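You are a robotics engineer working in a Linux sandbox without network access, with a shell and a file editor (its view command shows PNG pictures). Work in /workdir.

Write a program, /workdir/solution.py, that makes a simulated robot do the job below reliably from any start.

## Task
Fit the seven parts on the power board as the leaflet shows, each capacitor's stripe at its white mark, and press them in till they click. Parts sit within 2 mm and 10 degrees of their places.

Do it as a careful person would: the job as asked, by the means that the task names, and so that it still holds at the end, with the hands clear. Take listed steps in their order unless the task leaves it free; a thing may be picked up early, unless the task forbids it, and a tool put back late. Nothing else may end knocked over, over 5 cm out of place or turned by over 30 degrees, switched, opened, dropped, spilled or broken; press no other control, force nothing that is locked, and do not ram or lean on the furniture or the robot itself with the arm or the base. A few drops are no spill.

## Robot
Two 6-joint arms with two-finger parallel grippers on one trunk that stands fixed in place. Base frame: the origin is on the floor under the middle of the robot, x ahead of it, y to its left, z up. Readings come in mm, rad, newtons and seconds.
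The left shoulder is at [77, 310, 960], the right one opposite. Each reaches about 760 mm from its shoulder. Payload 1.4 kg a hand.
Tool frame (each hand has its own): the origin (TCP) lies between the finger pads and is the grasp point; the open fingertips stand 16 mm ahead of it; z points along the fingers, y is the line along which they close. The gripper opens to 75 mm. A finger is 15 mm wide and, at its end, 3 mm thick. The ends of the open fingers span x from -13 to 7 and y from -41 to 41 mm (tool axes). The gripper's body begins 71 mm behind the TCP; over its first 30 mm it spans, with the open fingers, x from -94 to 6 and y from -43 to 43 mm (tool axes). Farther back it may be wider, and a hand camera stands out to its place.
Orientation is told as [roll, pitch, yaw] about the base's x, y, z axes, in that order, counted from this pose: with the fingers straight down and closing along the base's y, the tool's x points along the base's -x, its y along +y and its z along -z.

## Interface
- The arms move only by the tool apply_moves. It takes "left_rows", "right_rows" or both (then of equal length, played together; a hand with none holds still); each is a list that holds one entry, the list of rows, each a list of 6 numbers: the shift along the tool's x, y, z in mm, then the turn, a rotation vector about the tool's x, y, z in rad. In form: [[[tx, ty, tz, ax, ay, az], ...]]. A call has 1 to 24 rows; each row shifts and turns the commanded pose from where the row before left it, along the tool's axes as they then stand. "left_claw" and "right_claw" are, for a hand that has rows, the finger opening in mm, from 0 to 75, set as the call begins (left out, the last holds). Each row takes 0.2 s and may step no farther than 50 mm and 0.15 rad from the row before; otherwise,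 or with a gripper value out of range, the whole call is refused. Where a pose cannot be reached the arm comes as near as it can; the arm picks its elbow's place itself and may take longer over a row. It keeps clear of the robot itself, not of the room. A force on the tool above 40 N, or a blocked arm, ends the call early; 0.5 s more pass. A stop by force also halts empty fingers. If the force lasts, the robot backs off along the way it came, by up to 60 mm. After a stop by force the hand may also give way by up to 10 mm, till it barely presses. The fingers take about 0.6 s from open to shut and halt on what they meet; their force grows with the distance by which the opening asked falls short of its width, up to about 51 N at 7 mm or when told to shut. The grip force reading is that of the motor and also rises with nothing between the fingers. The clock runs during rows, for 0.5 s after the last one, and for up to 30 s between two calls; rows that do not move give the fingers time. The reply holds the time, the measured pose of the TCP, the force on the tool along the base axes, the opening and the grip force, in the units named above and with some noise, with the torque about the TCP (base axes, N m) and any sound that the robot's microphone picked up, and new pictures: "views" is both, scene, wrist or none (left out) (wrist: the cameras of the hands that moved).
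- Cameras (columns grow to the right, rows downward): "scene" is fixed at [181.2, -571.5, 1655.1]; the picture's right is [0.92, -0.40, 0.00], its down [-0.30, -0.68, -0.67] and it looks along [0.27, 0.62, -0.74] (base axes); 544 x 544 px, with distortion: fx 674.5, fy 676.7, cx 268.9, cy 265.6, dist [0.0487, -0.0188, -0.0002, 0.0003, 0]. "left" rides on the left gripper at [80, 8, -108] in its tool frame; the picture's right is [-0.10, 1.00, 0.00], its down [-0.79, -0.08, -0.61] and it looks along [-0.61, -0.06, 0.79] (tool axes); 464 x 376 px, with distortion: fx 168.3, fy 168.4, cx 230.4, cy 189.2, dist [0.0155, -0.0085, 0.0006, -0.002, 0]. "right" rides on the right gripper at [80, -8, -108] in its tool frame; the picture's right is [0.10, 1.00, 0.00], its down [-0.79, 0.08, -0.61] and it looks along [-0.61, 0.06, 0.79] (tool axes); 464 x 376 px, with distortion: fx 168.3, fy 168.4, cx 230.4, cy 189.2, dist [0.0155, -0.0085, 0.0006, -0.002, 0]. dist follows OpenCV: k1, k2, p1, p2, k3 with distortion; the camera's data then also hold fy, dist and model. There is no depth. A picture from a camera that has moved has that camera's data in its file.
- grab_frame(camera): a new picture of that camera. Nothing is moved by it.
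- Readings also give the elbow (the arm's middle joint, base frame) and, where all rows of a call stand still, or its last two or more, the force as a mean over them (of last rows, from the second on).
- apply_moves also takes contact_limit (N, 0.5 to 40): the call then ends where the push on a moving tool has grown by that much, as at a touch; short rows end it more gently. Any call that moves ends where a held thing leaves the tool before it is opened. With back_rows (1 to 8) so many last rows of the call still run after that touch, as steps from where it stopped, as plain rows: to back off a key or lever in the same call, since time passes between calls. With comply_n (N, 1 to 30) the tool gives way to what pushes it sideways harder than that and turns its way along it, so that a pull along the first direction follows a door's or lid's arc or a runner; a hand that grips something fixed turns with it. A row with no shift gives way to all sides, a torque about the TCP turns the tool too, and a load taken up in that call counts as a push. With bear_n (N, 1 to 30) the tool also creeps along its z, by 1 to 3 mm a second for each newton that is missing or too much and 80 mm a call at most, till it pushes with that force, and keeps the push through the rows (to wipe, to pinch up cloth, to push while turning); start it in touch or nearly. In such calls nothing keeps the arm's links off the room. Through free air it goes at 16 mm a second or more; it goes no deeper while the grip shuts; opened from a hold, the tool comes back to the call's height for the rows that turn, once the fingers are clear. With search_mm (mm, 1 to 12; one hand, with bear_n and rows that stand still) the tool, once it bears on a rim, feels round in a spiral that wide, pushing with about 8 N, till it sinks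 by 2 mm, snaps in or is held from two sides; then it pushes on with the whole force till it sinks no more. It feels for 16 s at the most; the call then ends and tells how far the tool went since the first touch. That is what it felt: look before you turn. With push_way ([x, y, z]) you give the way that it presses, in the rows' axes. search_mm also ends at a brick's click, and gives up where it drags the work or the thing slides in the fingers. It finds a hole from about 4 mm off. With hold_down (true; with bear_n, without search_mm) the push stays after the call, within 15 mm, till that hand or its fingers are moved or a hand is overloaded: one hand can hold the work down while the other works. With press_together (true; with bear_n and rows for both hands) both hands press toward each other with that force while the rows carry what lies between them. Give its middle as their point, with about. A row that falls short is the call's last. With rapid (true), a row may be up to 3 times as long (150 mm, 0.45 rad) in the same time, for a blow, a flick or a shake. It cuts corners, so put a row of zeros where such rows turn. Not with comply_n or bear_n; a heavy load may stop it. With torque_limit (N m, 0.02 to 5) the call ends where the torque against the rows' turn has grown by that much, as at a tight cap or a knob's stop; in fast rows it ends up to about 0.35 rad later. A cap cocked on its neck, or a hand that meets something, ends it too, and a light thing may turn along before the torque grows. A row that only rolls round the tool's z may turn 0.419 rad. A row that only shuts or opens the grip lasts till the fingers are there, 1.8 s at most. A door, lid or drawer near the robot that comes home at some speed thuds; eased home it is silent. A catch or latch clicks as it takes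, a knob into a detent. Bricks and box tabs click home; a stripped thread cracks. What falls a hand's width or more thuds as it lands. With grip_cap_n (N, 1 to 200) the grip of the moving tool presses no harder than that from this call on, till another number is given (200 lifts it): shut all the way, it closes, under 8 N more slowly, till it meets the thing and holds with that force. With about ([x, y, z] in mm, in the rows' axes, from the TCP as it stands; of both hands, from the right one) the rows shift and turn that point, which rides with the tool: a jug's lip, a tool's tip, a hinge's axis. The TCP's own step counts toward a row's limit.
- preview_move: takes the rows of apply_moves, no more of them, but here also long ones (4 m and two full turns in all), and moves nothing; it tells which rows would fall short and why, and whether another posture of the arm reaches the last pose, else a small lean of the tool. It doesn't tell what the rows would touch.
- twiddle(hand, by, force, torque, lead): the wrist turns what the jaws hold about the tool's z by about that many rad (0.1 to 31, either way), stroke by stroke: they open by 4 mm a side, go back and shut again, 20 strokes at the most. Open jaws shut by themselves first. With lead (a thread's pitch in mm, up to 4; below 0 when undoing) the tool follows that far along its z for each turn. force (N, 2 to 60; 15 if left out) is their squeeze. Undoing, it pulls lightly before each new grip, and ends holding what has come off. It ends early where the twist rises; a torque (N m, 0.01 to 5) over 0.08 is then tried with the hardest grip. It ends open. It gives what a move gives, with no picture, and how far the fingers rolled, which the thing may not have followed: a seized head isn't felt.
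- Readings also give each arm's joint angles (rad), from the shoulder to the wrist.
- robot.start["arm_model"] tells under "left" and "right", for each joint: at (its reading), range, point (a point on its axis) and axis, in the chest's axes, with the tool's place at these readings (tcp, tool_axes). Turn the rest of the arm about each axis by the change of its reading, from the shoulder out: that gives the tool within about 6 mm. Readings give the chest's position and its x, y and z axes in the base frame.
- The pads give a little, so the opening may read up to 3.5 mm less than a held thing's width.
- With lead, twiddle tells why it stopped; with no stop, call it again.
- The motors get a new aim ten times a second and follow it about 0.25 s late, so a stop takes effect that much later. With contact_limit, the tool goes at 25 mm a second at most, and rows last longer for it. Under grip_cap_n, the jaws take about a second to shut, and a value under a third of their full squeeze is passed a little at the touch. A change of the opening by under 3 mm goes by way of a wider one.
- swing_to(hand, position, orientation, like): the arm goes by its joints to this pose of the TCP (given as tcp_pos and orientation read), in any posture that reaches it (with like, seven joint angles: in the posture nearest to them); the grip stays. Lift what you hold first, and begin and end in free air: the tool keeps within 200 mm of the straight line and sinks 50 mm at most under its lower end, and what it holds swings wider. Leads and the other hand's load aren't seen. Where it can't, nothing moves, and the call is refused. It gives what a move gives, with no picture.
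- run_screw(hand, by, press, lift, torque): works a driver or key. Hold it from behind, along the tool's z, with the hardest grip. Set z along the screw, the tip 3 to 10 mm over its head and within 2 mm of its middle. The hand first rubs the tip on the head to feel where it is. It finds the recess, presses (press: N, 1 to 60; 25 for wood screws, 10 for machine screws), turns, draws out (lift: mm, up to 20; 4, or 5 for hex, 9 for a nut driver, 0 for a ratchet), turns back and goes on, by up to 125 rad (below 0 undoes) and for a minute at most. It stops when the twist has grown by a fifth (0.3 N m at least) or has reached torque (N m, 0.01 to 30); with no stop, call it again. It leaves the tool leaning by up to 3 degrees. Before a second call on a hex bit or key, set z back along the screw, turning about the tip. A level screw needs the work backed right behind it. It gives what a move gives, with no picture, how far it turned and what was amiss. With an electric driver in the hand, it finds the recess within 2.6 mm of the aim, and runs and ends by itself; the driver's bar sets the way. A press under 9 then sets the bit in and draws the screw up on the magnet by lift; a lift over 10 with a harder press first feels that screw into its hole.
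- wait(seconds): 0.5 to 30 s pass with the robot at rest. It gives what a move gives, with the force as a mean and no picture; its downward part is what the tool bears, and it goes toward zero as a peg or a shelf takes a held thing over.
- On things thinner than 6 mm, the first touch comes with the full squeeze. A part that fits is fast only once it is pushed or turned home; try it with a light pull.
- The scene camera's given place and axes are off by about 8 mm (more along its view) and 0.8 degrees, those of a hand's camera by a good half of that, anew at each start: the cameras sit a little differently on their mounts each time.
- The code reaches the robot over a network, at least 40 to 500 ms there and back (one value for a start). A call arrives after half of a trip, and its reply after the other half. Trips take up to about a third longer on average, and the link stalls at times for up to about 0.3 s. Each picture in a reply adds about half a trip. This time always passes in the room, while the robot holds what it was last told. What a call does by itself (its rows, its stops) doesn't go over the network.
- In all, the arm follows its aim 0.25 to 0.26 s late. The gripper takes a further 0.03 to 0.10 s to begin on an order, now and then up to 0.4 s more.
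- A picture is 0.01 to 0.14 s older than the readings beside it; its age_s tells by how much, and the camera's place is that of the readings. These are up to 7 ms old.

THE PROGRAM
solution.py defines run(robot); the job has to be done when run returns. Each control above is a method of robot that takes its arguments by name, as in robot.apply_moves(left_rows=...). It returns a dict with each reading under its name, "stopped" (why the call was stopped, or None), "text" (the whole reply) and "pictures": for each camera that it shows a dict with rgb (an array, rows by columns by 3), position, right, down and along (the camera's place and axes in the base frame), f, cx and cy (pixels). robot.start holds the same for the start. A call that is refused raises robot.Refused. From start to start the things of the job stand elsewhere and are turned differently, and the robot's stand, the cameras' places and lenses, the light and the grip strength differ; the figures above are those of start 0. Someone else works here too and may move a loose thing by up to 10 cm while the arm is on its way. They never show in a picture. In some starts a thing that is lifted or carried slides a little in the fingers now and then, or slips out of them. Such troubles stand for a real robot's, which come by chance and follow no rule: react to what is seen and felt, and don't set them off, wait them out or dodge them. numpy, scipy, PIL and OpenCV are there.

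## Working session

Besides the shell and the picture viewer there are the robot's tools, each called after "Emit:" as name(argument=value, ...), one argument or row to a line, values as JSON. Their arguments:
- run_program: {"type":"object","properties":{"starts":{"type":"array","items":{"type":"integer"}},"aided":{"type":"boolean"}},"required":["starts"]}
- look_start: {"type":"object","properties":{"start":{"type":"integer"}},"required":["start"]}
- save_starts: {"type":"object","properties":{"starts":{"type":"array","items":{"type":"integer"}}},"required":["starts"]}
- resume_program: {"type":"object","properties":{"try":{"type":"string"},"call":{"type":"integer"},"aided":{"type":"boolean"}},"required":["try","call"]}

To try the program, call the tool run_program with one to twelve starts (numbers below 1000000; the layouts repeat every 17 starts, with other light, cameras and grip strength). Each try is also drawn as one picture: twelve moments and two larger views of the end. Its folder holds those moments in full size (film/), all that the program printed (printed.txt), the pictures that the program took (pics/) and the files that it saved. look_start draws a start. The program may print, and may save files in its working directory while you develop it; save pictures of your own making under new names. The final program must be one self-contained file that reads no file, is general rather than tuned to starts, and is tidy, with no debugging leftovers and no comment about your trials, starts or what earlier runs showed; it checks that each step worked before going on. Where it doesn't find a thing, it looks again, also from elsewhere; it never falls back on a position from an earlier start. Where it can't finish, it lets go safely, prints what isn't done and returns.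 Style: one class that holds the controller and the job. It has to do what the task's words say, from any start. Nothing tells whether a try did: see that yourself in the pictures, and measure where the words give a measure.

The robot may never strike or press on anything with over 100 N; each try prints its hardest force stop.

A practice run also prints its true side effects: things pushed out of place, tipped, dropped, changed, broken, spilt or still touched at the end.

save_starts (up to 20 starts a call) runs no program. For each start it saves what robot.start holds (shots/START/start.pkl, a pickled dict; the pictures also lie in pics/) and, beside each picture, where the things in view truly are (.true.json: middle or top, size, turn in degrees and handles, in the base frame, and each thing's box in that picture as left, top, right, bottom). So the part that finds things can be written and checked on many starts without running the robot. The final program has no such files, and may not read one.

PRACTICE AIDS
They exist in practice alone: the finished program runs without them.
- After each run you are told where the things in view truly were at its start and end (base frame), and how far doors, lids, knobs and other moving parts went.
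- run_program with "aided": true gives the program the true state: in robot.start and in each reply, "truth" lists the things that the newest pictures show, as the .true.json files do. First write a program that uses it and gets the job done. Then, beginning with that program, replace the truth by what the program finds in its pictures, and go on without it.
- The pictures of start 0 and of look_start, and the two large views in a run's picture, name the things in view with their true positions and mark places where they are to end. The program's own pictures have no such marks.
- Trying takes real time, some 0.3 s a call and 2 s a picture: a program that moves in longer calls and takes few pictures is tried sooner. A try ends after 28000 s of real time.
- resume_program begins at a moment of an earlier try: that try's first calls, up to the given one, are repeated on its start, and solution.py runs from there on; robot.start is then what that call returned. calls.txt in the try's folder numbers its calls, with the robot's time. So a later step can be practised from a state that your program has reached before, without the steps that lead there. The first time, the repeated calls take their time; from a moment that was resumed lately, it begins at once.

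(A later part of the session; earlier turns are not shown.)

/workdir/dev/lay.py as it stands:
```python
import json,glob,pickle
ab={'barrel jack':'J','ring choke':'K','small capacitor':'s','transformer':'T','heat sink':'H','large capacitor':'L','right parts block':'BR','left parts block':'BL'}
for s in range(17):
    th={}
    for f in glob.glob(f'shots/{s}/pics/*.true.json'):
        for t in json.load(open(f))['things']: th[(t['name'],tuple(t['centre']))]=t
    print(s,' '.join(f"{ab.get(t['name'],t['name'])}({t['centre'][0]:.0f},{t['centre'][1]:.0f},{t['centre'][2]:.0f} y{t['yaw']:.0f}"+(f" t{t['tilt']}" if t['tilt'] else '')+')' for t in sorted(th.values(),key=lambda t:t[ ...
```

```bash
cd /workdir; cat src/65_survey.py src/80_job.py dev/lib.py dev/t29.py dev/p5.py dev/dbg.py dev/build.py
```

```text
    # ------------------------------------------------------------ the survey of the table

    def own_hand(self, view, rays, grow=2.5, turned=np.eye(4)):
        """Depth at which rays of a view meet its own hand."""
        eye = self.eye(view.hand) @ turned
        palm = slab("black", (-100, FLAT_X + grow), (-70, 70), (-100, PALM_Z + grow))
        return np.minimum(finger_depth(rays, eye, view.opening, grow), cast([palm], rays, eye)[0])

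    def shows_fixtures(self, camera, rays, names):
        """Tells for a camera's rays whether they meet one of these fixtures."""
        hit = np.zeros(rays.shape[:2], bool)
        for box in (self.fixtures[name] for name in names if name in self.fixtures):
            solid = slab("black", *np.c_[-box.half - 1.5, box.half + 1.5])
            hit |= cast([solid], rays, box.back @ camera)[1] >= 0
        return hit

    def table_maps(self, views, share, heights, hidden_by=()):
        """For each height and view, a map that tells the share of a colour there; nan where it isn't seen."""
        maps = []
        for view in views:
            rays = view.lens.rays[::2, ::2]
            hidden = (self.own_hand(view, rays) < np.inf) | self.shows_fixtures(self.camera(view), rays, hidden_by)
            hidden = cv2.resize(hidden.astype(np.uint8), view.lens.size, interpolation=cv2.INTER_NEAREST)
            image = np.dstack([share(blur(balanced(view), 0.6)), np.float32(1 - hidden)])
            seen = [from_above(view.lens, self.camera(view), image, MAP_X, MAP_Y, height) for height in heights]
            maps.append([np.where(level[..., 1] > 0.99, level[..., 0], np.nan).astype(np.float16) for level in seen])
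        return np.array(maps).swapaxes(0, 1)

    def camera_at(self, hand, place, yaw, pitch, roll=0.0):
        """Motor angles that bring the camera to a place, with the tool turned by these degrees."""
        rotation = tool_pose(place, yaw * DEG, pitch * DEG, roll * DEG)[:3, :3]
        return self.joints_for(hand, pose(rotation, place - rotation @ self.eye(hand)[:3, 3]))

    def find_board(self):
        """Looks for the board with both hands, from several places if need be. Gives the views that show it."""
        for back, aside, yaw in ((280, 140, 15), (250, 200, 40), (250, 230, -10)):
            ways = {hand: joint_line(hand, self.joints[hand], self.camera_at(hand, (back, aside * side, 1040), -yaw * side, 18))
                    for hand, side in SIDE.items()}
            self.drive({hand: self.against_friction(hand, way) for hand, way in ways.items()}, 2, views="wrist")
            views = [self.look(hand) for hand in SIDE]
            for view in views:
                green = mean_seen(self.table_maps([view], board_share, [BOARD_Z])[0]) * (MAP_X < 660) * (abs(MAP_Y) < 260)[:, None]
                for _ in range(3 if not self.sightings else 1):
                    if not self.sightings:
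                        spot = best_box(green.astype(np.float32), 130, 85, [0.0])[1][:3, 3]
                        self.board = pose(rot_z(-90 * DEG), (spot[0], spot[1], BOARD_Z))
                        green[norm(map_points() - spot, axis=2) < 70] = 0
                    if self.sight_board(view, 30 if not self.sightings else 60):
                        break
            if self.sightings:
                return views
        raise RuntimeError("the board isn't to be seen")

    def find_leaflet(self, views):
        """Marks the room that the leaflet takes up: it leans back from the edge where its paper meets the table."""
        paper, teal = (mean_seen(self.table_maps(views, share, [TABLE_Z], HOLDER)[0]) for share in (paper_share, teal_share))
        evidence = (paper - np.minimum(4 * teal, 1)) * (MAP_X > self.board[0, 3])
        score, edge = best_box(evidence, 420, 16, np.arange(-30, 31, 1.5) * DEG, (24, 0, 16))
        self.log("leaflet", score, edge[:3, 3], turn_of(edge)[2] / DEG)  #DBG
        if score > 0.4:
            self.fixtures["leaflet"] = fixture(edge @ shift(-10) @ pose(rot_y(23 * DEG)) @ shift(80, 0, 150), (80, 214, 155))

    def calibrate_arms(self, views):
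        """Shows the board to each hand in postures that differ as much as they can."""
        for hand in SIDE:
            self.park(OTHER[hand])
            aims = [aimed_camera(self.board[:3, 3], *way) for way in itertools.product(
                (150, 210), (30, 45, 60), range(-100, 101, 20), (22, 32), [0], (-35, 0, 35))]
            options = [(q, aim) for aim in aims for q in [self.joints_to_see(hand, aim, 0.12)] if q is not None]
            tried = [self.joints[hand]]
            while options and len(tried) < 14:
                known = sum(seen.hand == hand for seen in self.sightings)
                if known >= 9:
                    break
                if known < 2:
                    options.sort(key=lambda option: -norm(option[0] - tried[-1]))
                else:
                    options.sort(key=lambda option: norm((option[0] - tried) * (2, 1, 1, 1, 1, 1), axis=1).min()
                                 - 0.35 * abs(option[0] - tried[-1]).max())
                q = self.joints_to_see(hand, options.pop()[1])
                if q is not None and self.gap(hand, q) > (25 if known < 4 else 12) and self.route(hand, q):
                    tried.append(q)
                    self.travel(hand, q, views="wrist")
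                    views.append(self.look(hand))
                    self.sight_board(views[-1], 30 if known < 4 else 15)
                    self.mark_holder()
            if sum(seen.hand == hand for seen in self.sightings) < 4:
                raise RuntimeError(f"the {hand} hand's camera doesn't make out the board")

    def mark_holder(self):
        self.fixtures["holder"] = fixture(self.board @ shift(z=-15), (84, 59, 15))
        self.fixtures["tabs"] = fixture(self.board @ shift(z=-27), (108, 13, 3))

    def find_blocks(self, views):
        pink, teal = (mean_seen(self.table_maps(views, share, [BLOCK_Z], HOLDER)[0]) for share in (pink_share, teal_share))
        evidence = np.minimum(2 * pink, 1) - np.minimum(3 * teal, 1)
        for name in BLOCKS:
            self.fixtures.pop(name, None)
            yaw = turn_of(best_box(evidence, 200, 56, np.arange(-180, 0, 8) * DEG)[1])[2]
            score, frame = best_box(evidence, 200, 56, yaw + np.arange(-5, 6) * DEG, (6, 6, 6))
            self.log("block", score, frame[:3, 3], turn_of(frame)[2] / DEG)  #DBG
            if score > 0.5:
                self.fixtures[name] = fixture(frame @ shift(z=8), (28, 100, 8))
                evidence[box_distance(carry(inv(frame), map_points()), np.array([28, 100, 1])) < 6] = -1

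    def find_spots(self, views):
        """Places on the table and on the blocks where something lies."""
        ground = map_points()
        away = {name: box_distance(carry(box.back, ground)[..., :2], box.half[:2]) for name, box in self.fixtures.items()}
        on_block = np.min([away[name] for name in BLOCKS if name in away] + [np.full(ground.shape[:2], 99.0)], 0) < 0
        low, high = self.table_maps(views, bare_share, [TABLE_Z + 6, BLOCK_Z + 5], HOLDER + ("leaflet",))
        taken = np.maximum(*((1 - mean_seen(maps)) * (np.isfinite(maps).sum(0) >= 2) * where
                             for maps, where in ((low, ~on_block), (high, True))))
        self.taken = taken  #DBG
        taken = blur(taken, 1.0)
        count, labels, stats, centres = cv2.connectedComponentsWithStats((taken > 0.7).astype(np.uint8))
        spots = []
        for number in range(1, count):
            area = stats[number, cv2.CC_STAT_AREA] * MAP_STEP ** 2
            if 40 < area < 2500:
                inside = labels == number
                height = BLOCK_Z + 9 if on_block[inside].mean() > 0.4 else TABLE_Z + 8
                spots.append(Record(place=np.r_[ground[inside].mean(0)[:2], height], area=area))
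        return spots

    def survey(self):
        views = [self.view(hand, self.robot.start["pictures"][hand]) for hand in SIDE]
        first = self.find_board()
        self.mark_holder()
        self.find_leaflet([view for view in first if view.on_board is not None])
        self.fixtures["unseen parts"] = fixture(shift(450, 0, TABLE_Z), (300, 450, 40))
        views += first
        self.calibrate_arms(views)
        self.find_leaflet(views)
        return views

    def table_shot(self, view, centre, radius, step):
        """A shot of a place on the table, with the bare table and blocks as its ground."""
        shot = make_shot(view, self.camera(view), centre, radius, step)
        shot.usable &= self.own_hand(view, shot.rays, turned=shot.turned) == np.inf
        shot.usable &= ~self.shows_fixtures(shot.camera, shot.rays, HOLDER + ("leaflet",))
        bare = cv2.morphologyEx((bare_share(shot.rgb) > 0.5).astype(np.uint8), cv2.MORPH_OPEN, np.ones((2, 2))) > 0
        shot.ground = ground_of(shot, bare & shot.usable)
        return shot

    def views_of(self, place, views, count):
        """The views that show a place best, from different sides."""
        options = []
        for view in views:
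            camera = self.camera(view)
            if in_picture(view.lens, project(view.lens, camera, place), 15).all():
                local = (place - camera[:3, 3]) @ camera[:3, :3]
                ray = np.float32(local[:2] / local[2]).reshape(1, 1, 2)
                if self.own_hand(view, ray, 9)[0, 0] == np.inf and not self.shows_fixtures(camera, ray, HOLDER + ("leaflet",))[0, 0]:
                    options.append((view, unit(camera[:3, 3] - place), norm(local)))
        chosen = []
        while options and len(chosen) < count:
            options.sort(key=lambda option: -option[2] * (1 + 1.5 * max([option[1] @ way for _, way, _ in chosen] + [0]) ** 4))
            chosen.append(options.pop())
        return chosen

    def identify(self, place, views, kinds, reach=14.0):
        """Fits parts of these kinds to what lies near a place. Gives the fits, the best first."""
        views = [view for view, _, _ in self.views_of(place, views, 4)]
        if not views:
            return []
        shots = [self.table_shot(view, place, reach + 26, SCAN_STEP) for view in views]
        guesses = [guess for kind in kinds for guess in lying_guesses(kind, shots, place, reach, 5)]
        guesses = [guess for guess in distinct(guesses, 12) if guess.cost < 0.45 * min(other.cost for other in guesses)]
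        self.guesses = guesses  #DBG
        if not guesses:
            return []
        fits = guesses
        for count, step, tilt, drop, softens in ((12, 1.3, 0.15, 3, (0.8, 0, 0, 0)), (4, 0.65, 0.03, 1.2, (0.8, 0, 0, 0))):
            fits = distinct(fits, count)
            middles = np.array([carry(fit.pose, fit.kind.middle) for fit in fits])
            centre = middles.mean(0)
            radius = max(norm(middle - centre) + fit.kind.radius for middle, fit in zip(middles, fits)) + 2
            shots = [self.table_shot(view, centre, radius, step) for view in views]
            fits = [refine(fit.kind, fit.pose, shots, lying_prior(fit.kind, tilt, drop), softens) for fit in fits]
        self.shots = shots  #DBG
        return distinct(fits, 4)

    def prepare_job(self):
        self.finger_marks = {hand: [] for hand in SIDE}
        self.held = {hand: None for hand in SIDE}
        self.parts = []
        self.white = {hand: np.full(3, 255.0) for hand in SIDE}
        self.fixtures = {}
        self.rest_joints = {hand: inverse(hand, tool_pose((270, 300 * side, 960), 0, 15 * DEG)) for hand, side in SIDE.items()}

import sys,glob,os
sys.path.insert(0,'/workdir/dev')
_src=''.join(open(f).read() for f in sorted(glob.glob('/workdir/src/*.py')))+open('/workdir/dev/dbg.py').read()
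open('/tmp/lib_src.py','w').write(_src)
exec(compile(_src,'/tmp/lib_src.py','exec'))
from mont import mont
def offline(start,quiet=True):
    f=BoardFitter(Record(start=start))
    f.log=(lambda *a:None) if quiet else print
    return f
def tape(path):
    f=open(path if path.endswith('.pkl') else path+'/tape.pkl','rb');out=[]
    while True:
        try: out.append(pickle.load(f))
        except EOFError: return out
def show(kind,frame,shot,size=200,both=True):
    r=compare(kind,frame,shot,slopes=False);back=inv(OPPONENT).T
    to=lambda a:(255*np.clip(a@back,0,1)[...,::-1]**.8).astype(np.uint8)
    d,u=getattr(r,'drawn',(shot.image,shot.usable));d=to(d);d[~u]=d[~u]//2+np.uint8([0,0,90])
    a=cv2.resize(to(shot.image),(size,size),interpolation=cv2.INTER_CUBIC)
    g=((np.arange(size)+.5)/size*len(shot.rays)-.5-shot.half)/shot.f
    dep,lab=cast(kind.solids,np.dstack(np.meshgrid(g,g)).astype(np.float32),inv(frame)@shot.camera)
    l=np.where(lab<0,-1,lab//FACES*4+np.where(lab%FACES>=14,3,np.minimum(lab%FACES,2)))
    for i,s in enumerate(kind.solids):
        if s.axis is not None: l[l==i*4+2]=i*4+1
    e=(l!=np.roll(l,1,0))|(l!=np.roll(l,1,1));e[::2,::2]=e[1::2,1::2]=False;b=a.copy();b[e]=(0,255,0)
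    return [b,cv2.resize(d,(size,size),interpolation=cv2.INTER_CUBIC)] if both else [b]
KIND={k.name:k for k,_ in LEAFLET}
def as_truth(fit):
    """centre, tilt of a fit in the truth's terms"""
    k=fit.kind;c=carry(fit.pose,(0,0,(k.height-5)/2));return c,np.degrees(np.arccos(np.clip(fit.pose[2,2],-1,1)))
class Replay:
    """plays a tape back to the program, whatever it asks"""
    class Refused(Exception): pass
    def __init__(s,path): s.T=tape(path);s.start=s.T[0][4];s.n=0
    def __getattr__(s,name):
        def call(**k):
            s.n+=1;assert s.T[s.n][1]==name,(s.n,name,s.T[s.n][1]);return s.T[s.n][4]
        return call
RUNS={0:'010_start102',1:'010_start103',2:'011_start121',3:'010_start105',4:'010_start106',5:'010_start107',6:'010_start108',7:'010_start109',8:'010_start110',9:'011_start128',10:'010_start112',11:'010_start113',12:'011_start114',13:'011_start115',14:'011_start116',15:'011_start117',16:'011_start118'}
def rows_of(f,h,k,start):
    F=[start]
    for w in k.get(h+'_rows',[[]])[0]: F.append(F[-1]@twist(np.array(w)))
    return F
def dataset(run):
    """fitter with the run's final calibration, and all its views (with tag, n, truth)"""
    run='/workdir/runs/'+RUNS.get(run,run);T=tape(run);f=offline(T[0][4]);V=[];f.T=T;f.paths={}
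    for n,name,k,tag,r in T:
        if n:
            F={h:rows_of(f,h,k,f.command[h]) for h in SIDE if h+'_rows' in k};f.paths[n]=F
            f.absorb(r,() if r.get('stopped') else {h:[q for q in (inverse(h,x) for x in F[h][1:]) if q is not None] for h in F})
            for h in F: f.command[h]=f.stopped_at(h,F[h]) if r.get('stopped') else F[h][-1]
        for h,p in r.get('pictures',{}).items():
            if h in SIDE: v=f.view(h,p);v.tag=tag;v.n=n;v.truth=r.get('truth');V.append(v)
    c=pickle.load(open(run+'/cal.pkl','rb'));f.unknowns,f.board=c[:2]
    if len(c)>2: f.sightings,f.truth=c[2:4]
    return f,V
def overlay(v,cam,polys,scale=2,col=(0,0,255)):
    im=cv2.resize(v.rgb[...,::-1],None,fx=scale,fy=scale,interpolation=cv2.INTER_CUBIC)
    for P in polys:
        P=np.array(P,float);pts=np.vstack([np.linspace(a,b,40) for a,b in zip(P,np.roll(P,-1,0))])
        for x,y in project(v.lens,cam,pts):
            if x>-900: cv2.circle(im,(int((x+.5)*scale),int((y+.5)*scale)),1,col,-1)
    return im
def ds(L):
    start,V,u,b,s,truth,tr=pickle.load(open(f'/tmp/ds{L}.pkl','rb'));f=offline(start);f.unknowns,f.board,f.sightings,f.truth,f.tr=u,b,s,truth,tr
    for v in V:
        v.lens=f.lens[v.hand];v.white=f.white[v.hand]=white_of(v.rgb,f.white[v.hand])
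    return f,V
from lib import *
Ls=list(map(int,sys.argv[1:]));ims=[];lab=[]
for L in Ls:
    f,V=ds(L);W=[v for v in V if v.tag!='close'];f.mark_holder();f.find_leaflet(W[2:8]+W[-8:]);f.find_blocks(W[-14:]+W[2:8])
    off=np.mean([f.fixtures[n].pose[:3,3]-min((x['centre'] for k,x in f.tr.items() if 'block' in k),key=lambda c:norm(f.fixtures[n].pose[:3,3]-c)) for n in BLOCKS],0)*(1,1,0)
    out=[]
    for x in f.truth:
        c=np.array(x['centre'])+off;t=time.time();F=f.identify(np.r_[c[:2]+(4,-3),780],[v for v in V if v.hand==('left' if c[1]>0 else 'right') and not(L==14 and v.n>51)],list(KIND.values()));t=time.time()-t
        if not F: print(L,x['name'],'NONE');continue
        b=F[0];cc,tilt=as_truth(b);ok=b.kind.name==x['name'] and abs(tilt-x['tilt'])<12 and norm(cc-c)<9
        print(L,'ok ' if ok else 'BAD',x['name'][:7],x['tilt'],'|',b.kind.name[:7],cc-c,'t%.0f'%tilt,'miss %.2f'%b.miss,[(g.kind.name[:2],int(g.cost),int(as_truth(g)[1])) for g in F[:3]],'%.1fs'%t)
        out.append((x,F,f.shots))
        for s,sl in list(zip(f.shots,b.slips))[:3]: ims+=show(b.kind,pose(None,sl)@b.pose,s,215,False);lab.append(f'{L} {x["name"][:5]}')
    for x,F,S in out:
        for s in S: s.view=None
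        for g in F: g.kind=g.kind.name
    pickle.dump(out,open(f'/tmp/fit{L}.pkl','wb'))
cv2.imwrite(f'/tmp/m{Ls[0]}.png',mont(ims,9,1,lab))
def run(robot):
    watchdog(1000)
    t=Tape(robot);f=BoardFitter(t);truth={}
    def note(r):
        for x in r.get('truth',[]):
            if any(k in x['name'] for k in('capacitor','jack','choke','transformer','heat')): truth[(x['name'],tuple(x['centre']))]=x
    note(robot.start)
    try:
        views=f.survey()
        t.tag='side'
        for h,s in SIDE.items():
            for place,yaw,pitch in (((290,170*s,990),25*s,-5),((330,400*s,980),-35*s,0)):
                q=f.camera_at(h,place,yaw,pitch)
                if q is None or f.gap(h,q)<15: f.log('!!! no side',h,place);continue
                f.travel(h,q,views='wrist');note(f.reply);v=f.look(h);f.sight_board(v)
            f.park(h)
        del f.fixtures['unseen parts']
        C=[np.array(x['centre']) for x in truth.values()];f.log(len(C),'parts')
        for k,c in enumerate(C): f.fixtures[k]=fixture(shift(*c),(25,25,24))
        f.fixtures['blocks']=fixture(shift(450,0,TABLE_Z),(300,450,18))
        t.tag='close'
        for h,s in SIDE.items():
            seen=[]
            for c in sorted([c for c in C if c[1]*s>0],key=lambda c:c[0]):
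                for n in range(3):
                    B=[unit((p-c)[:2]) for p,cam in seen if norm(p-c)<175 and in_picture(f.lens[h],project(f.lens[h],cam,c),25).all()]
                    spread=max([np.arccos(np.clip(a@b,-1,1)) for a in B for b in B]+[0])
                    if len(B)>=3 and spread>100*DEG: break
                    t0=time.time()
                    q=f.viewpoint(h,c,lambda p:norm(p-c)/70+max([unit((p-c)[:2])@b for b in B]+[-1]),(100,120,145,170),(40,52,64))
                    f.log('viewpoint',time.time()-t0,c,q is not None and (forward(h,q)@f.eye(h))[:3,3]-c)
                    if q is None: f.log('!!! noview');break
                    try: f.travel(h,q,views='wrist')
                    except RuntimeError as e: f.log('!!!',e);break
                    v=f.look(h);cam=f.camera(v);seen.append((cam[:3,3],cam))
            f.park(h)
    except RuntimeError as e: f.log('!!!',e)
    pickle.dump((f.unknowns,f.board,f.sightings,list(truth.values())),open('cal.pkl','wb'));f.log('cpu',time.process_time())

import os, pickle, time, threading, sys
np.set_printoptions(precision=2, suppress=True, linewidth=220)
def watchdog(seconds):
    t=threading.Timer(seconds,lambda: os._exit(3)); t.daemon=True; t.start()
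def _log(self,*a):
    if not hasattr(self,'_out'): self._out=open('out.txt','w')
    print('%.0f'%self.reply['clock'],*[('%.2f'%x if isinstance(x,(float,np.floating)) else x) for x in a],file=self._out,flush=True)
BoardFitter.log=_log
def deg6(t): return np.asarray(t)*[1,1,1,1/DEG,1/DEG,1/DEG]
"""build.py dev <script>  |  build.py final"""
import sys,glob,re
src=''.join(open(f).read() for f in sorted(glob.glob('/workdir/src/*.py')))
if sys.argv[1]=='final':
    src=''.join(l for l in src.splitlines(True) if '#DBG' not in l)
else:
    src+=open('/workdir/dev/dbg.py').read()+open('/workdir/dev/rec.py').read()+open(sys.argv[2]).read()
compile(src,'solution.py','exec'); open('/workdir/solution.py','w').write(src); print(len(src.splitlines()),'lines')
```

```bash
cd /workdir; python3 dev/lay.py | head -150
```

```text
0 J(505,-135,779 y-86) H(528,220,768 y-111 t108) L(452,-138,790 y-176) BL(446,256,768 y-70) BR(432,-140,768 y-86) K(361,237,782 y45 t95) s(361,-101,773 y-94 t180) s(402,-142,785 y4) T(446,256,786 y-70)
1 J(504,-186,779 y-68) H(517,168,788 y-78) L(454,-205,790 y-158) BL(459,156,768 y-78) BR(436,-213,768 y-68) K(425,163,782 y-66 t95) s(366,-240,785 y-68) s(391,-148,767 y-1 t90) T(459,156,786 y-78)
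2 J(510,-281,767 y-157 t90) H(633,166,783 y-173 t90) L(445,-239,790 y-162) BL(554,210,768 y-110) BR(426,-245,768 y-72) K(523,292,766 y35 t95) s(355,-268,785 y-72) s(398,-254,785 y18) T(554,210,786 y-110)
3 J(548,-123,779 y-70) H(436,271,788 y-79) L(498,-141,790 y-160) BL(377,259,768 y-79) BR(479,-148,768 y-70) K(289,302,766 y76 t95) s(409,-174,785 y-70) s(451,-158,785 y20) T(377,259,786 y-79)
4 J(606,-194,784 y-172) H(389,191,788 y-115) L(560,-201,790 y-162) BL(335,216,768 y-115) BR(541,-208,768 y-72) K(280,240,782 y-24 t95) s(470,-231,785 y-72) s(513,-217,785 y18) T(335,216,786 y-115)
5 J(475,-124,783 y107 t35) H(310,208,768 y85 t108) L(423,-136,790 y-177) BL(448,240,768 y-69) BR(404,-137,768 y-87) K(517,281,782 y-50 t95) s(332,-116,783 y80 t90) s(368,-147,783 y39 t90) T(448,240,786 y-69)
6 J(525,-209,779 y-95) H(563,241,768 y-13 t108) L(494,-151,778 y-91 t180) BL(440,290,768 y-107) BR(452,-202,768 y-95) K(387,306,786 y-107) s(320,-187,766 y-81 t90) s(422,-199,785 y-5) T(440,290,786 y-107)
7 J(467,-93,768 y10 t180) H(373,231,788 y-100) L(440,-138,790 y-170) BL(314,241,768 y-100) BR(420,-142,768 y-80) K(264,241,782 y153 t95) s(346,-154,785 y-80) s(391,-159,782 y-125 t90) T(314,241,786 y-100)
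8 J(465,-184,779 y-67) H(501,143,783 y-117 t90) L(416,-204,790 y-157) BL(441,153,768 y-90) BR(398,-211,768 y-67) K(386,153,786 y-90) s(341,-245,782 y113 t90) s(370,-223,785 y23) T(441,153,786 y-90)
9 J(496,-263,783 y-138 t90) H(569,230,788 y-75) L(446,-219,790 y154) BL(511,214,768 y-75) BR(428,-210,768 y-116) K(458,200,786 y-75) s(360,-177,785 y-116) s(401,-197,785 y-26) T(511,214,786 y-75)
10 J(451,-185,779 y-65) H(421,254,783 y-177 t90) L(454,-258,771 y97 t90) BL(394,241,768 y-60) BR(385,-216,768 y-65) K(347,213,786 y-60) s(317,-248,785 y-65) s(358,-229,785 y25) T(394,240,786 y-61)
11 J(642,-187,783 y24 t90) H(480,289,788 y-63) L(590,-179,790 y176) BL(427,262,768 y-63) K(354,227,782 y-171 t95) s(496,-172,785 y-94) s(541,-175,785 y-4) T(427,262,786 y-63)
12 J(424,-266,779 y-62) H(387,94,783 y75 t90) L(370,-294,787 y-45 t90) BL(322,92,768 y-82) BR(359,-300,768 y-62) K(270,83,782 y-11 t95) s(278,-334,782 y-9 t90) s(317,-314,783 y-73 t90) T(322,92,786 y-82)
13 J(651,-208,779 y-118) H(501,376,769 y-113 t90) L(570,-215,779 y68 t122) BL(397,293,768 y-75) K(344,281,782 y24 t95) s(520,-138,785 y-118) s(560,-160,785 y-28) T(397,293,786 y-75)
14 J(605,-231,779 y-110) H(368,157,768 y76 t108) L(557,-224,787 y-1 t90) BL(324,237,768 y-106) BR(536,-207,768 y-110) K(248,264,782 y-1 t95) s(454,-161,782 y-48 t90) s(541,-152,766 y-60 t90) T(324,237,786 y-106)
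15 J(614,-239,768 y-159 t180) H(486,361,783 y9 t90) L(548,-209,790 y-159) BL(421,291,768 y-58) K(375,261,786 y-58) s(460,-243,785 y-69) s(523,-225,782 y-154 t90) T(421,291,786 y-58)
16 J(494,-244,779 y-76) H(621,211,788 y-84) L(443,-256,790 y-166) BL(562,205,768 y-84) BR(423,-261,768 y-76) K(507,200,786 y-84) s(351,-279,785 y-76) s(394,-268,785 y14) T(562,205,786 y-84)
```

View /workdir/start0/pics/000_scene.png

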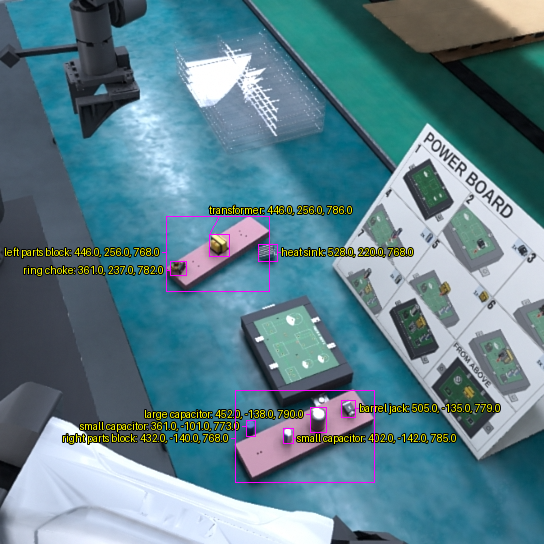

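```bash
cd /workdir; cat dev/fake.py dev/rec.py dev/ex.py; cat dev/p4.py; ls /tmp/*.pkl
```

```text
import sys,os,pickle,json,glob; sys.path.insert(0,'/workdir')
import solution as S, numpy as np
from scipy.spatial.transform import Rotation as Rot
class Fake:
    class Refused(Exception): pass
    def __init__(s,st):
        s.start=pickle.load(open(f'/workdir/shots/{st%17}/start.pkl','rb'));s.n=0;s.rows=0;s.pics=0
        s.start['truth']=[t for f in glob.glob(f'/workdir/shots/{st%17}/pics/*.true.json') for t in json.load(open(f))['things']]
        s.T={h:S.pose(Rot.from_euler('xyz',s.start[h+'_orientation']).as_matrix()@S.DOWN,s.start[h+'_tcp_pos']) for h in S.SIDE}
    def rep(s):
        r=dict(s.start);r['pictures']=dict(r['pictures']);s.n+=1;r['clock']=s.n*.7+s.rows*.2
        for h,g in S.SIDE.items():
            r[h+'_tcp_pos']=s.T[h][:3,3].tolist();r[h+'_orientation']=Rot.from_matrix(s.T[h][:3,:3]@S.DOWN).as_euler('xyz').tolist()
            q=S.inverse(h,s.T[h],-.2); assert q is not None
            r[h+'_joint angles']=[-g*q[0],q[1],0,q[2],q[3],np.pi/2+g*q[4],g*q[5]]
        return r
    def apply_moves(s,**k):
        s.pics+='views' in k
        for h in S.SIDE:
            s.rows+=len(k.get(h+'_rows',[[]])[0])
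            for w in k.get(h+'_rows',[[]])[0]:
                m=3 if k.get("rapid") else 1; assert np.linalg.norm(w[:3])<=50*m and np.linalg.norm(w[3:])<=.15*m
                s.T[h]=s.T[h]@S.twist(w)
        return s.rep()
    def swing_to(s,**k): return s.rep()
    def grab_frame(s,**k): return s.rep()
    def wait(s,**k): return s.rep()
    def preview_move(s,**k): return s.rep()
BOARD={2:(533,-54),8:(426,-7),4:(421,4),16:(450,0)};LEAF={8:(582,0,-6),4:(517,99,16)}
for st in map(int,sys.argv[1:]):
    def sb(self,v,*a,**k):
        self.board=S.pose(S.rot_z(-90*S.DEG),(*BOARD.get(st%17,(450,0)),S.BOARD_Z));v.on_board=np.eye(4);self.sightings.append(S.Record(hand=v.hand));return True
    def fl(self,v):
        x,y,a=LEAF.get(st%17,(700,0,0));self.fixtures["leaflet"]=S.fixture(S.pose(S.rot_z(a*S.DEG),(x,y,760))@S.shift(-10)@S.pose(S.rot_y(23*S.DEG))@S.shift(80,0,150),(80,214,155))
    S.BoardFitter.sight_board=sb;S.BoardFitter.find_leaflet=fl
    os.makedirs(f'/tmp/f/start{st}',exist_ok=True);os.chdir(f'/tmp/f/start{st}');f=Fake(st);S.run(f);print(st,f.n,'calls',f.rows,'rows',f.pics,'pics',[l[:70] for l in open('out.txt') if '!!!' in l])

class Tape:
    """records every call and reply"""
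    def __init__(s,robot):
        s.robot=robot; s.Refused=robot.Refused; s.f=open('tape.pkl','wb'); s.n=0; s.tag=''; s.start=robot.start; s.put('start',{},robot.start)
    def put(s,name,k,r):
        pickle.dump((s.n,name,k,s.tag,r),s.f); s.f.flush(); s.n+=1
    def __getattr__(s,name):
        def call(**k):
            r=getattr(s.robot,name)(**k); s.put(name,k,r); return r
        return call

def by_camera(f,hand,place,yaw,pitch,roll=0):
    T=tool_pose((0,0,0),yaw*DEG,pitch*DEG,roll*DEG);T[:3,3]=np.array(place)-T[:3,:3]@f.eye(hand)[:3,3];return T
def swing(f,targets,**k):
    ways={}
    for h,T in targets.items():
        q=f.joints_for(h,T)
        if q is None: f.log('!!! unreachable',h,T[:3,3]);return False
        ways[h]=f.against_friction(h,joint_line(h,f.joints[h],q,35,.11))
    f.drive(ways,k.pop('rest',2),**k);return True
def go(f,h,T,tag='',step=25,**k):
    w=f.straight(h,T,step)
    if w is None: f.log('!!! unreachable line',h,T[:3,3]);return False
    ok=f.drive({h:w},k.pop('rest',1),**k);M=f.tool(h)
    f.log('go',tag,h,T[:3,3],'err',M[:3,3]-T[:3,3],turn_of(M[:3,:3]@T[:3,:3].T)/DEG,'F',f.force(h),f.opening(h),f.reply['stopped'] or '',extra(f));return True
def extra(f): return [l for l in f.reply['text'].split('\n') if not l.startswith(('left_','right_','chest','clock','right joints','left joints'))] or ''
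PARK={h:tool_pose((290,290*s,950),0,20*DEG) for h,s in SIDE.items()}
def survey(f):
    swing(f,{h:by_camera(f,h,(280,140*s,1040),-15*s,18) for h,s in SIDE.items()},views='wrist')
    V=[f.look(h) for h in SIDE];xs,ys=np.arange(300,660,2.),np.arange(-180,220,2.);S=0
    for v in V:
        r,g,b=v.rgb.astype(np.float32).transpose(2,0,1)
        S=np.maximum(S,from_above(v.lens,f.camera(v),((g>b+15)&(g>r+10)).astype(np.float32),xs,ys,BOARD_Z))
    S=cv2.blur(S,(45,65));i,j=np.unravel_index(S.argmax(),S.shape);f.board=pose(rot_z(-90*DEG),(xs[j],ys[i],BOARD_Z));f.log('board',f.board[:3,3],S.max())
    f.sight_board(V[0],30);B=f.board[:3,3].copy()
    for h,s in SIDE.items():
        swing(f,{OTHER[h]:PARK[OTHER[h]]})
        for k,(az,el,d,dy,dp,roll) in enumerate([(25,55,190,0,0,0),(25,35,190,0,5,0),(70,55,180,0,0,0),(-25,50,190,0,0,0),(30,65,160,0,15,25),(40,50,170,0,-5,-30),(85,40,180,0,0,20)]):
            a=-s*az*DEG;c=B+d*np.array([-math.cos(a)*math.cos(el*DEG),-math.sin(a)*math.cos(el*DEG),math.sin(el*DEG)])
            if swing(f,{h:by_camera(f,h,c,a/DEG,90-el-12+dp,roll*s)},views='wrist'):
                f.sight_board(f.look(h),search=30 if k<2 else 15)
        swing(f,{h:PARK[h]})
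    f.sight_board(V[1],15)
    for h in SIDE: u=f.unknowns[h];f.log(h,u[:6]/DEG,deg6(u[18:24]),deg6(u[24:]),f.board[:3,3])
exec(open('/workdir/dev/ex.py').read())
SEAT={'barrel jack':(52.4,-28,11),'ring choke':(-43,-26,24),'small capacitor':(44,29,21),'transformer':(0,20,25),'heat sink':(3,-26.3,27),'large capacitor':(-44,20,31)}
PLAN={8:['transformer'],25:['barrel jack'],42:['small capacitor'],59:['ring choke'],76:['large capacitor'],4:['heat sink']}
def run(robot):
    watchdog(900)
    st=int(os.getcwd().split('start')[-1]);t=Tape(robot);f=BoardFitter(t);truth=robot.start['truth']
    survey(f)
    f.fixtures['holder']=fixture(f.board@shift(z=-16),(84,59,16))
    f.fixtures['leaflet']=fixture(pose(rot_y(20*DEG),(f.board[0,3]+110,0,TABLE_Z))@shift(100,0,100),(100,220,200))
    f.fixtures['floor']=fixture(shift(400,0,TABLE_Z),(400,500,50))
    for name in PLAN[st]:
        p=[x for x in truth if x['name']==name and x['tilt']==0][0];H=SEAT[name][2]
        h='left' if p['centre'][1]>0 else 'right';o=OTHER[h];s=SIDE[h]
        yaw=p['yaw']+{'large capacitor':90,'small capacitor':-90}.get(name,0)
        P=pose(rot_z(yaw*DEG),(*p['centre'][:2],BLOCK_Z));f.log(p)
        deep=min(9,H-3)
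        G=tool_pose((0,0,H-deep),90*DEG,15*DEG)@shift(0,0,-15.5)
        go(f,h,shift(z=70)@P@G,claws={h:45});t.tag='pre';go(f,h,shift(z=25)@P@G,views='wrist');go(f,h,P@G,views='wrist',step=10);go(f,h,P@G)
        t.tag='grip';f.set_claw(h,0,6,views='wrist');f.log('grip',f.opening(h),f.reply[h+'_gripper_force'],f.force(h))
        hold=inv(f.tool(h))@P;hold[1,3]=0
        half=np.array(p['size'])/2;mid=np.array([0,0,half[2]-5])
        f.held[h]=Record(grip=hold,part=Record(kind=Record(points=box_points(half,8)+mid)))
        t.tag='lift'
        for z in (3,8,15,60): go(f,h,shift(z=z)@P@G,views='wrist' if z==60 else None)
        t.tag='show';c=np.array([350,30*s,940.]);shown=[]
        for yw,pt,sp,want in [(-50,30,0,(1,0,0)),(-50,30,0,(-1,0,0)),(-50,30,0,(0,1,0)),(-50,30,0,(0,-1,0)),(-60,80,0,(0,0,-1)),(-60,80,0,(.6,.6,-.5)),(-60,80,0,(-.6,-.6,-.5)),(-50,30,0,(.5,.6,.7)),(-50,30,0,(-.5,.6,.7))]:
            best=None
            for sp in (0,90,-90):
                T=tool_pose((0,0,0),yw*s*DEG,pt*DEG)@pose(rot_z(sp*s*DEG));T[:3,3]=c-(T@hold@shift(z=H/2))[:3,3]
                w=(T@hold)[:3,:3]@unit(want);k=w@unit((-.5,-s,-.2))
                if f.joints_for(h,T) is not None and (best is None or k>best[0]): best=(k,T,w)
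            _,T,w=best
            try:
                if f.route(h,f.joints_for(h,T)) is None or f.gap(h,f.joints_for(h,T))<15: f.park(o)
                f.travel(h,f.joints_for(h,T));t0=time.time()
                q=f.viewpoint(o,c,lambda x:(None if unit(x-c)@w<.75 else 4*(1-unit(x-c)@w)+norm(x-c)/100),(55,70,90),range(-45,61,15),reach=18)
                if q is None: f.log('!!! noview',want);continue
                f.log('view',time.time()-t0,(inv(T@hold)@forward(o,q)@f.eye(o))[:3,3],f.gap(o,q))
                f.travel(o,q)
            except RuntimeError as e: f.log('!!!',e);continue
            f.drive({h:[],o:[]},1,views='wrist');shown.append(1)
            pickle.dump((f.look(h),f.look(o),f.tool(h),f.tool(o),hold,{k:f.eye(k) for k in SIDE}),open(f'show{len(shown)}.pkl','wb'))
        f.park(o)
        u,v,_=SEAT[name];S=f.board@shift(u,v,0);t.tag='insert'
        f.travel(h,f.joints_for(h,shift(z=70)@S@inv(hold)));go(f,h,shift(z=12)@S@inv(hold),views='wrist')
        def where(): return deg6(twist_of(inv(S)@f.tool(h)@hold))
        pts=sorted([(a,b) for a in range(-3,4) for b in range(-3,4) if abs(a)+abs(b)<=4],key=lambda x:-math.hypot(*x))
        for a,b in pts:
            X=S@shift(a,b,0)
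            go(f,h,shift(z=16)@X@inv(hold),rest=0)
            q=f.straight(h,shift(z=-5)@X@inv(hold),5);f.drive({h:q},1);w=where()
            f.log('TOUCH',a,b,w,f.force(h),f.opening(h),extra(f))
            if w[2]<2.0: break
        t.tag='press';f.drive({h:[]},1,views='wrist');X=shift(*(S[:3,:3]@[*where()[:2],0]))@S
        for z in (-10,-18,-26,-34,-42,-50):
            f.drive({h:f.straight(h,shift(z=z)@X@inv(hold),60)[-1:]},1);f.log('PRESS',z,where(),f.force(h),f.opening(h),extra(f))
            if f.heard: break
        f.drive({h:[]},1,views='wrist')
        for z in (-10,0,6,14):
            f.drive({h:f.straight(h,shift(z=z)@X@inv(hold),60)[-1:]},1);f.log('PULL',z,where(),f.force(h),f.opening(h),extra(f))
        go(f,h,X@inv(hold));f.set_claw(h,40,4);go(f,h,shift(z=60)@X@inv(hold),views='wrist')
    pickle.dump((f.unknowns,f.board),open('cal.pkl','wb'))
/tmp/cal14.pkl
/tmp/ds0.pkl
/tmp/ds1.pkl
/tmp/ds10.pkl
/tmp/ds11.pkl
/tmp/ds12.pkl
/tmp/ds13.pkl
/tmp/ds14.pkl
/tmp/ds15.pkl
/tmp/ds16.pkl
/tmp/ds2.pkl
/tmp/ds3.pkl
/tmp/ds4.pkl
/tmp/ds5.pkl
/tmp/ds6.pkl
/tmp/ds7.pkl
/tmp/ds8.pkl
/tmp/ds9.pkl
/tmp/fit5.pkl
/tmp/fit6.pkl
```

```bash
cd /workdir; for s in 8 42; do echo == $s; grep -E "TOUCH|PRESS|PULL|grip" runs/009_start$s/out.txt | cut -c1-200 | tail -22; done; ls runs/009_start8 runs/009_start8/pics | head -60
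```

```text
== 8
76 grip 29.00 57.80 [ 0.9 -1.3 -0.1]
198 TOUCH -3 -1 [-3.47 -3.05  1.22 -0.45  0.28 -0.07] [-0.3  0.   5.8] 29.00 
200 PRESS -10 [-3.54 -3.44  1.08 -0.17  0.06 -0.  ] [-0.2  0.1  8.6] 29.00 
201 PRESS -18 [-3.31 -3.17  0.9  -0.01 -0.01 -0.12] [-0.5 -0.5 11. ] 29.00 
203 PRESS -26 [-2.7  -3.26  0.29  0.04 -0.01 -0.14] [-0.7  0.3 14.3] 29.00 
204 PRESS -34 [-2.66 -2.95  0.04  0.44 -0.29 -0.05] [-1.8  0.8 15.7] 28.70 
205 PRESS -42 [-2.38 -2.38 -0.24  0.56 -0.4  -0.24] [-1.8  1.  18.6] 28.70 
206 PRESS -50 [-2.23 -1.93 -1.09  0.95 -0.64 -0.28] [-3.8  2.3 21.1] 28.70 
208 PULL -10 [-1.78 -1.69  1.26  0.62 -0.5  -0.32] [-1.6  2.4  1.2] 28.70 
210 PULL 0 [-3.39 -3.44  3.4   0.05 -0.01 -0.33] [-1.9  1.2 -1. ] 28.70 
211 PULL 6 [-3.8  -3.86  7.27 -0.18  0.21 -0.28] [-0.8  1.1 -0.3] 28.70 
212 PULL 14 [-4.81 -5.16 12.16 -0.49  0.47 -0.31] [ 0.1  0.6 -1.9] 28.70 
== 42
69 grip 11.40 57.50 [ 0.  -0.7  0.2]
214 TOUCH -3 -1 [-1.07 -2.17  1.23 -0.18 -0.17  0.13] [ 0.1 -1.1  4.4] 11.30 
216 PRESS -10 [-1.53 -1.95  0.86  0.19  0.17  0.1 ] [ 1.1 -0.1  8.3] 11.30 
217 PRESS -18 [-1.81 -1.3   0.33  0.42  0.28  0.11] [ 0.2  1.  11.4] 11.30 
218 PRESS -26 [-2.31 -0.66 -0.2   0.54  0.39  0.13] [-1.2 -0.3 13.5] 11.30 
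219 PRESS -34 [-2.62  0.01 -1.04  0.83  0.54  0.08] [-1.2 -1.  15.7] 11.30 
220 PRESS -42 [-3.17  0.84 -1.39  1.06  0.69  0.08] [-1.9 -2.4 18.7] 11.30 
221 PRESS -50 [-3.89  1.45 -2.06  1.48  0.99  0.05] [-3.9 -3.1 21. ] 11.30 
222 PULL -10 [-3.06  0.61  1.04  0.94  0.54  0.15] [-0.1 -0.4  3.3] 11.30 
223 PULL 0 [ 0.05 -3.71  2.42 -0.06 -0.18  0.02] [-1.2 -1.2  0.1] 11.30 
224 PULL 6 [-0.31 -3.97  7.05 -0.35 -0.12  0.11] [ 0.  -0.5 -0.7] 11.30 
225 PULL 14 [ 0.35 -4.71 12.86 -0.77 -0.47 -0.03] [-0.1  0.  -0.6] 11.30 
runs/009_start8:
cal.pkl
calls.txt
film
film.png
out.txt
pics
printed.txt
show1.pkl
show2.pkl
show3.pkl
show4.pkl
show5.pkl
show6.pkl
show7.pkl
show8.pkl
solution.py
tape.pkl

runs/009_start8/pics:
000_left.json
000_left.png
000_right.json
000_right.png
000_scene.json
000_scene.png
001_left.json
001_left.png
001_right.json
001_right.png
004_left.json
004_left.png
005_left.json
005_left.png
007_left.json
007_left.png
008_left.json
008_left.png
010_left.json
010_left.png
011_left.json
011_left.png
013_left.json
013_left.png
017_right.json
017_right.png
019_right.json
019_right.png
020_right.json
020_right.png
022_right.json
022_right.png
023_right.json
023_right.png
025_right.json
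025_right.png
026_right.json
026_right.png
031_left.json
031_left.png
```

```bash
cd /workdir; cat dev/p3.py | cut -c1-260; cut -c1-260 runs/008_start16/out.txt | tail -25
```

```text
import os
def qfine(rep,h):
    q=ik(h,rd(rep,h)); return qread(rep,h) if q is None else q
def run(robot):
    watchdog(420)
    st=int(os.getcwd().split('start')[-1]); e=Ex(robot); h='right'; g=np.random.default_rng(st)
    for k in SG: e.goj(k,HOME[k],tag='home')
    DB=np.array([.006,.014,.009,.007,.008,.008])
    rec=[]
    if st in (16,84):
        e.goj(h,tool([430,-100,880],30,15),still=2)
        q0=qfine(e.rep,h)
        for i in range(110):
            q=qfine(e.rep,h); on=g.random(6)<.5
            s=np.where(g.random(6)<.5+np.clip((q0-q)*15,-.5,.5),1,-1)*on
            a=g.uniform(.8,3,6)*DB*s
            if st==16: Q=[q,q+a,q]
            else: Q=[q,q+a,q+a,q]
            e.path(h,[fk(h,x) for x in Q],tag='pulse'); rec.append((q,a,qfine(e.rep,h)))
    if st==33:
        e.goj(h,tool([430,-100,880],30,15),still=2)
        q0=qfine(e.rep,h)
        for i in range(64):
            q=qfine(e.rep,h); t=q0+g.uniform(-.012,.012,6); m=i%4
            amp=[np.linspace(2.5,.8,8),np.linspace(3.5,1,10),np.linspace(2,1,10),np.repeat(np.linspace(2,.8,5),2)][m]
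            sg=(-1.)**np.arange(len(amp)) if m<3 else (-1.)**(np.arange(10)//2)
            e.path(h,[fk(h,t+DB*a*s) for a,s in zip(amp,sg)]+[fk(h,t)],tag='dither',rapid=True); rec.append((m,q,t,qfine(e.rep,h)))
    if st==50:
        for pitch in (5,30):
            e.goj(h,tool([400,-60,830],30,pitch),still=2,claw=0)
            for z in list(range(795,725,-7))+[732,760,790,830]:
                e.go(h,tool([400,-60,z],30,pitch),still=2,tag='press',step=10)
                e.p('    dq',1000*(ik(h,e.cmd[h])-qfine(e.rep,h)),'M',e.rep['right_moment'])
            e.go(h,tool([400,-60,790],30,pitch),still=2,tag='pre')
            w=(e.cmd[h][:3,:3].T@[0,0,-1.]).tolist()
            e.path(h,[],still=8,bear_n=8,push_way=w,tag='bear8')
            e.path(h,[],still=8,bear_n=20,push_way=w,tag='bear20')
            e.path(h,[],still=3,tag='after')
            e.go(h,tool([400,-60,830],30,pitch),still=2,tag='up')
            t=time.time()
            T=tool([400,-60,830],30,pitch); o=Rot.from_matrix(T[:3,:3]@DOWN).as_euler('xyz')
            e.rep=robot.swing_to(hand=h,position=T[:3,3].tolist(),orientation=o.tolist()); e.cmd[h]=T
            e.path(h,[],still=2,tag='swung')
            e.go(h,tool([400,-60,750],30,pitch),step=10,contact_limit=4,tag='contact')
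            e.go(h,tool([400,-60,800],30,pitch),still=2,tag='up50')
            e.rep=robot.swing_to(hand=h,position=T[:3,3].tolist(),orientation=o.tolist()); e.cmd[h]=T
    if st==67:
        for ra,rb in ((0,0),(-45,-45)):
          for gap in (120,70,50,40,32,24,16,120):
            for k in SG:
                T=tool([380,SG[k]*gap/2,930],-SG[k]*70,80)@pose(Rz((ra if k=='left' else rb)*D),[0,0,0])
                if ra==0 and gap<40: T[2,3]+=SG[k]*9
                (e.goj if gap==120 else e.go)(k,T,still=1,claw=30 if ra else 14,tag=f'gap{gap}',views='both' if gap in(24,) and k=='right' else None)
    pickle.dump(rec,open('rec.pkl','wb')); e.save()
pulse right t 127.6 cmd [ 423.8 -104.7  867.1] err [-0.1  0.2 -0.1] [ 0.15  0.08 -0.36] F [-1.4, -0.5, -0.2] w 75.0 0.1  
pulse right t 129.0 cmd [ 423.7 -104.5  867. ] err [0.  0.2 0.1] [ 0.03 -0.05 -0.11] F [0.3, 0.5, 0.5] w 75.0 0.0  
pulse right t 130.5 cmd [ 423.7 -104.3  867.1] err [-2.  -0.6  0.4] [-0.24 -0.14 -0.23] F [-0.6, 0.3, 0.5] w 75.0 0.1  
pulse right t 131.9 cmd [ 421.7 -104.9  867.5] err [-0.4 -0.5 -2.4] [-0.1   0.4   0.02] F [-0.6, -0.4, 0.3] w 75.0 0.0  
pulse right t 133.3 cmd [ 421.3 -105.4  865.1] err [-0.2  0.2  0.1] [-0. -0.  0.] F [-0.5, 0.3, -0.7] w 75.0 0.1  
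pulse right t 134.7 cmd [ 421.1 -105.2  865.2] err [-1.4  0.7  0.4] [-0.06  0.23  0.18] F [-0.3, 0.7, -0.4] w 75.0 0.0  
pulse right t 136.1 cmd [ 419.7 -104.5  865.6] err [0.3 0.6 0.3] [ 0.   -0.    0.11] F [0.4, 0.2, 0.5] w 75.0 0.0  
pulse right t 137.5 cmd [ 420.  -103.9  865.9] err [0.8 0.7 2.1] [ 0.35 -0.4  -0.26] F [-0.7, 0.1, 1.0] w 75.0 0.1  
pulse right t 138.9 cmd [ 420.8 -103.2  868. ] err [0.1 0.4 2.4] [ 0.09 -0.28 -0.01] F [-1.6, 0.3, 0.1] w 75.0 0.1  
pulse right t 140.3 cmd [ 420.9 -102.8  870.4] err [-0.  -1.1 -0.2] [ 0.02  0.08 -0.16] F [0.6, 2.0, 1.2] w 75.0 0.2  
pulse right t 141.8 cmd [ 420.9 -103.9  870.2] err [0.3 0.7 0.5] [-0.04 -0.15  0.26] F [0.5, 0.1, 0.2] w 75.0 0.1  
pulse right t 143.2 cmd [ 421.2 -103.2  870.7] err [-0.1  0.8  0.1] [ 0.15 -0.05  0.08] F [0.6, 0.6, 0.4] w 75.0 0.0  
pulse right t 144.6 cmd [ 421.1 -102.4  870.8] err [ 0.1  0.  -0. ] [-0.24 -0.14 -0.01] F [-0.8, -0.6, 0.8] w 75.0 0.0  
pulse right t 146.0 cmd [ 421.2 -102.4  870.8] err [1.3 0.2 0.1] [ 0.2  -0.35 -0.  ] F [0.4, 1.0, 1.1] w 75.0 0.1  
pulse right t 147.4 cmd [ 422.5 -102.2  870.9] err [0.9 0.5 0.7] [-0.07 -0.1   0.03] F [0.9, 0.4, 0.5] w 75.0 0.0  
pulse right t 148.8 cmd [ 423.4 -101.7  871.6] err [-0.6 -2.   2.4] [-0.2   0.02  0.08] F [-0.3, 0.4, 0.1] w 75.0 0.1  
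pulse right t 150.3 cmd [ 422.8 -103.7  874. ] err [ 0.  -0.3  0.1] [-0.07 -0.1  -0.26] F [-0.4, 0.0, 0.0] w 75.0 0.2  
pulse right t 151.7 cmd [ 422.8 -104.   874.1] err [-0.7 -1.  -0.3] [-0.12  0.33 -0.1 ] F [-2.3, -1.3, -0.2] w 75.0 0.1  
pulse right t 153.1 cmd [ 422.1 -105.   873.8] err [-0.6  1.7  0.5] [ 0.1  -0.07  0.24] F [0.3, 0.7, -0.8] w 75.0 0.2  
pulse right t 154.5 cmd [ 421.5 -103.3  874.3] err [-0.1 -0.1 -0.4] [ 0.   -0.   -0.17] F [0.8, 0.4, 0.6] w 75.0 0.1  
pulse right t 155.9 cmd [ 421.4 -103.4  873.9] err [-0.2  0.5  0.2] [ 0. -0.  0.] F [-0.1, -0.1, 0.1] w 75.0 0.1  
pulse right t 157.3 cmd [ 421.2 -102.9  874.1] err [-1.  -0.6 -1.1] [-0.08  0.15 -0.11] F [-2.0, -0.5, 0.0] w 75.0 0.1  
pulse right t 158.7 cmd [ 420.2 -103.5  873. ] err [ 2.2  0.2 -0.1] [ 0.34 -0.27  0.04] F [0.6, 0.2, 0.7] w 75.0 0.0  
pulse right t 160.2 cmd [ 422.4 -103.3  872.9] err [-1.8 -1.6 -2.4] [-0.06  0.1  -0.11] F [-0.7, -0.7, -0.8] w 75.0 0.1  
pulse right t 161.6 cmd [ 420.6 -104.9  870.5] err [-0.7  0.6  0.2] [0.04 0.15 0.14] F [2.1, 1.1, -0.2] w 75.0 0.1  
```

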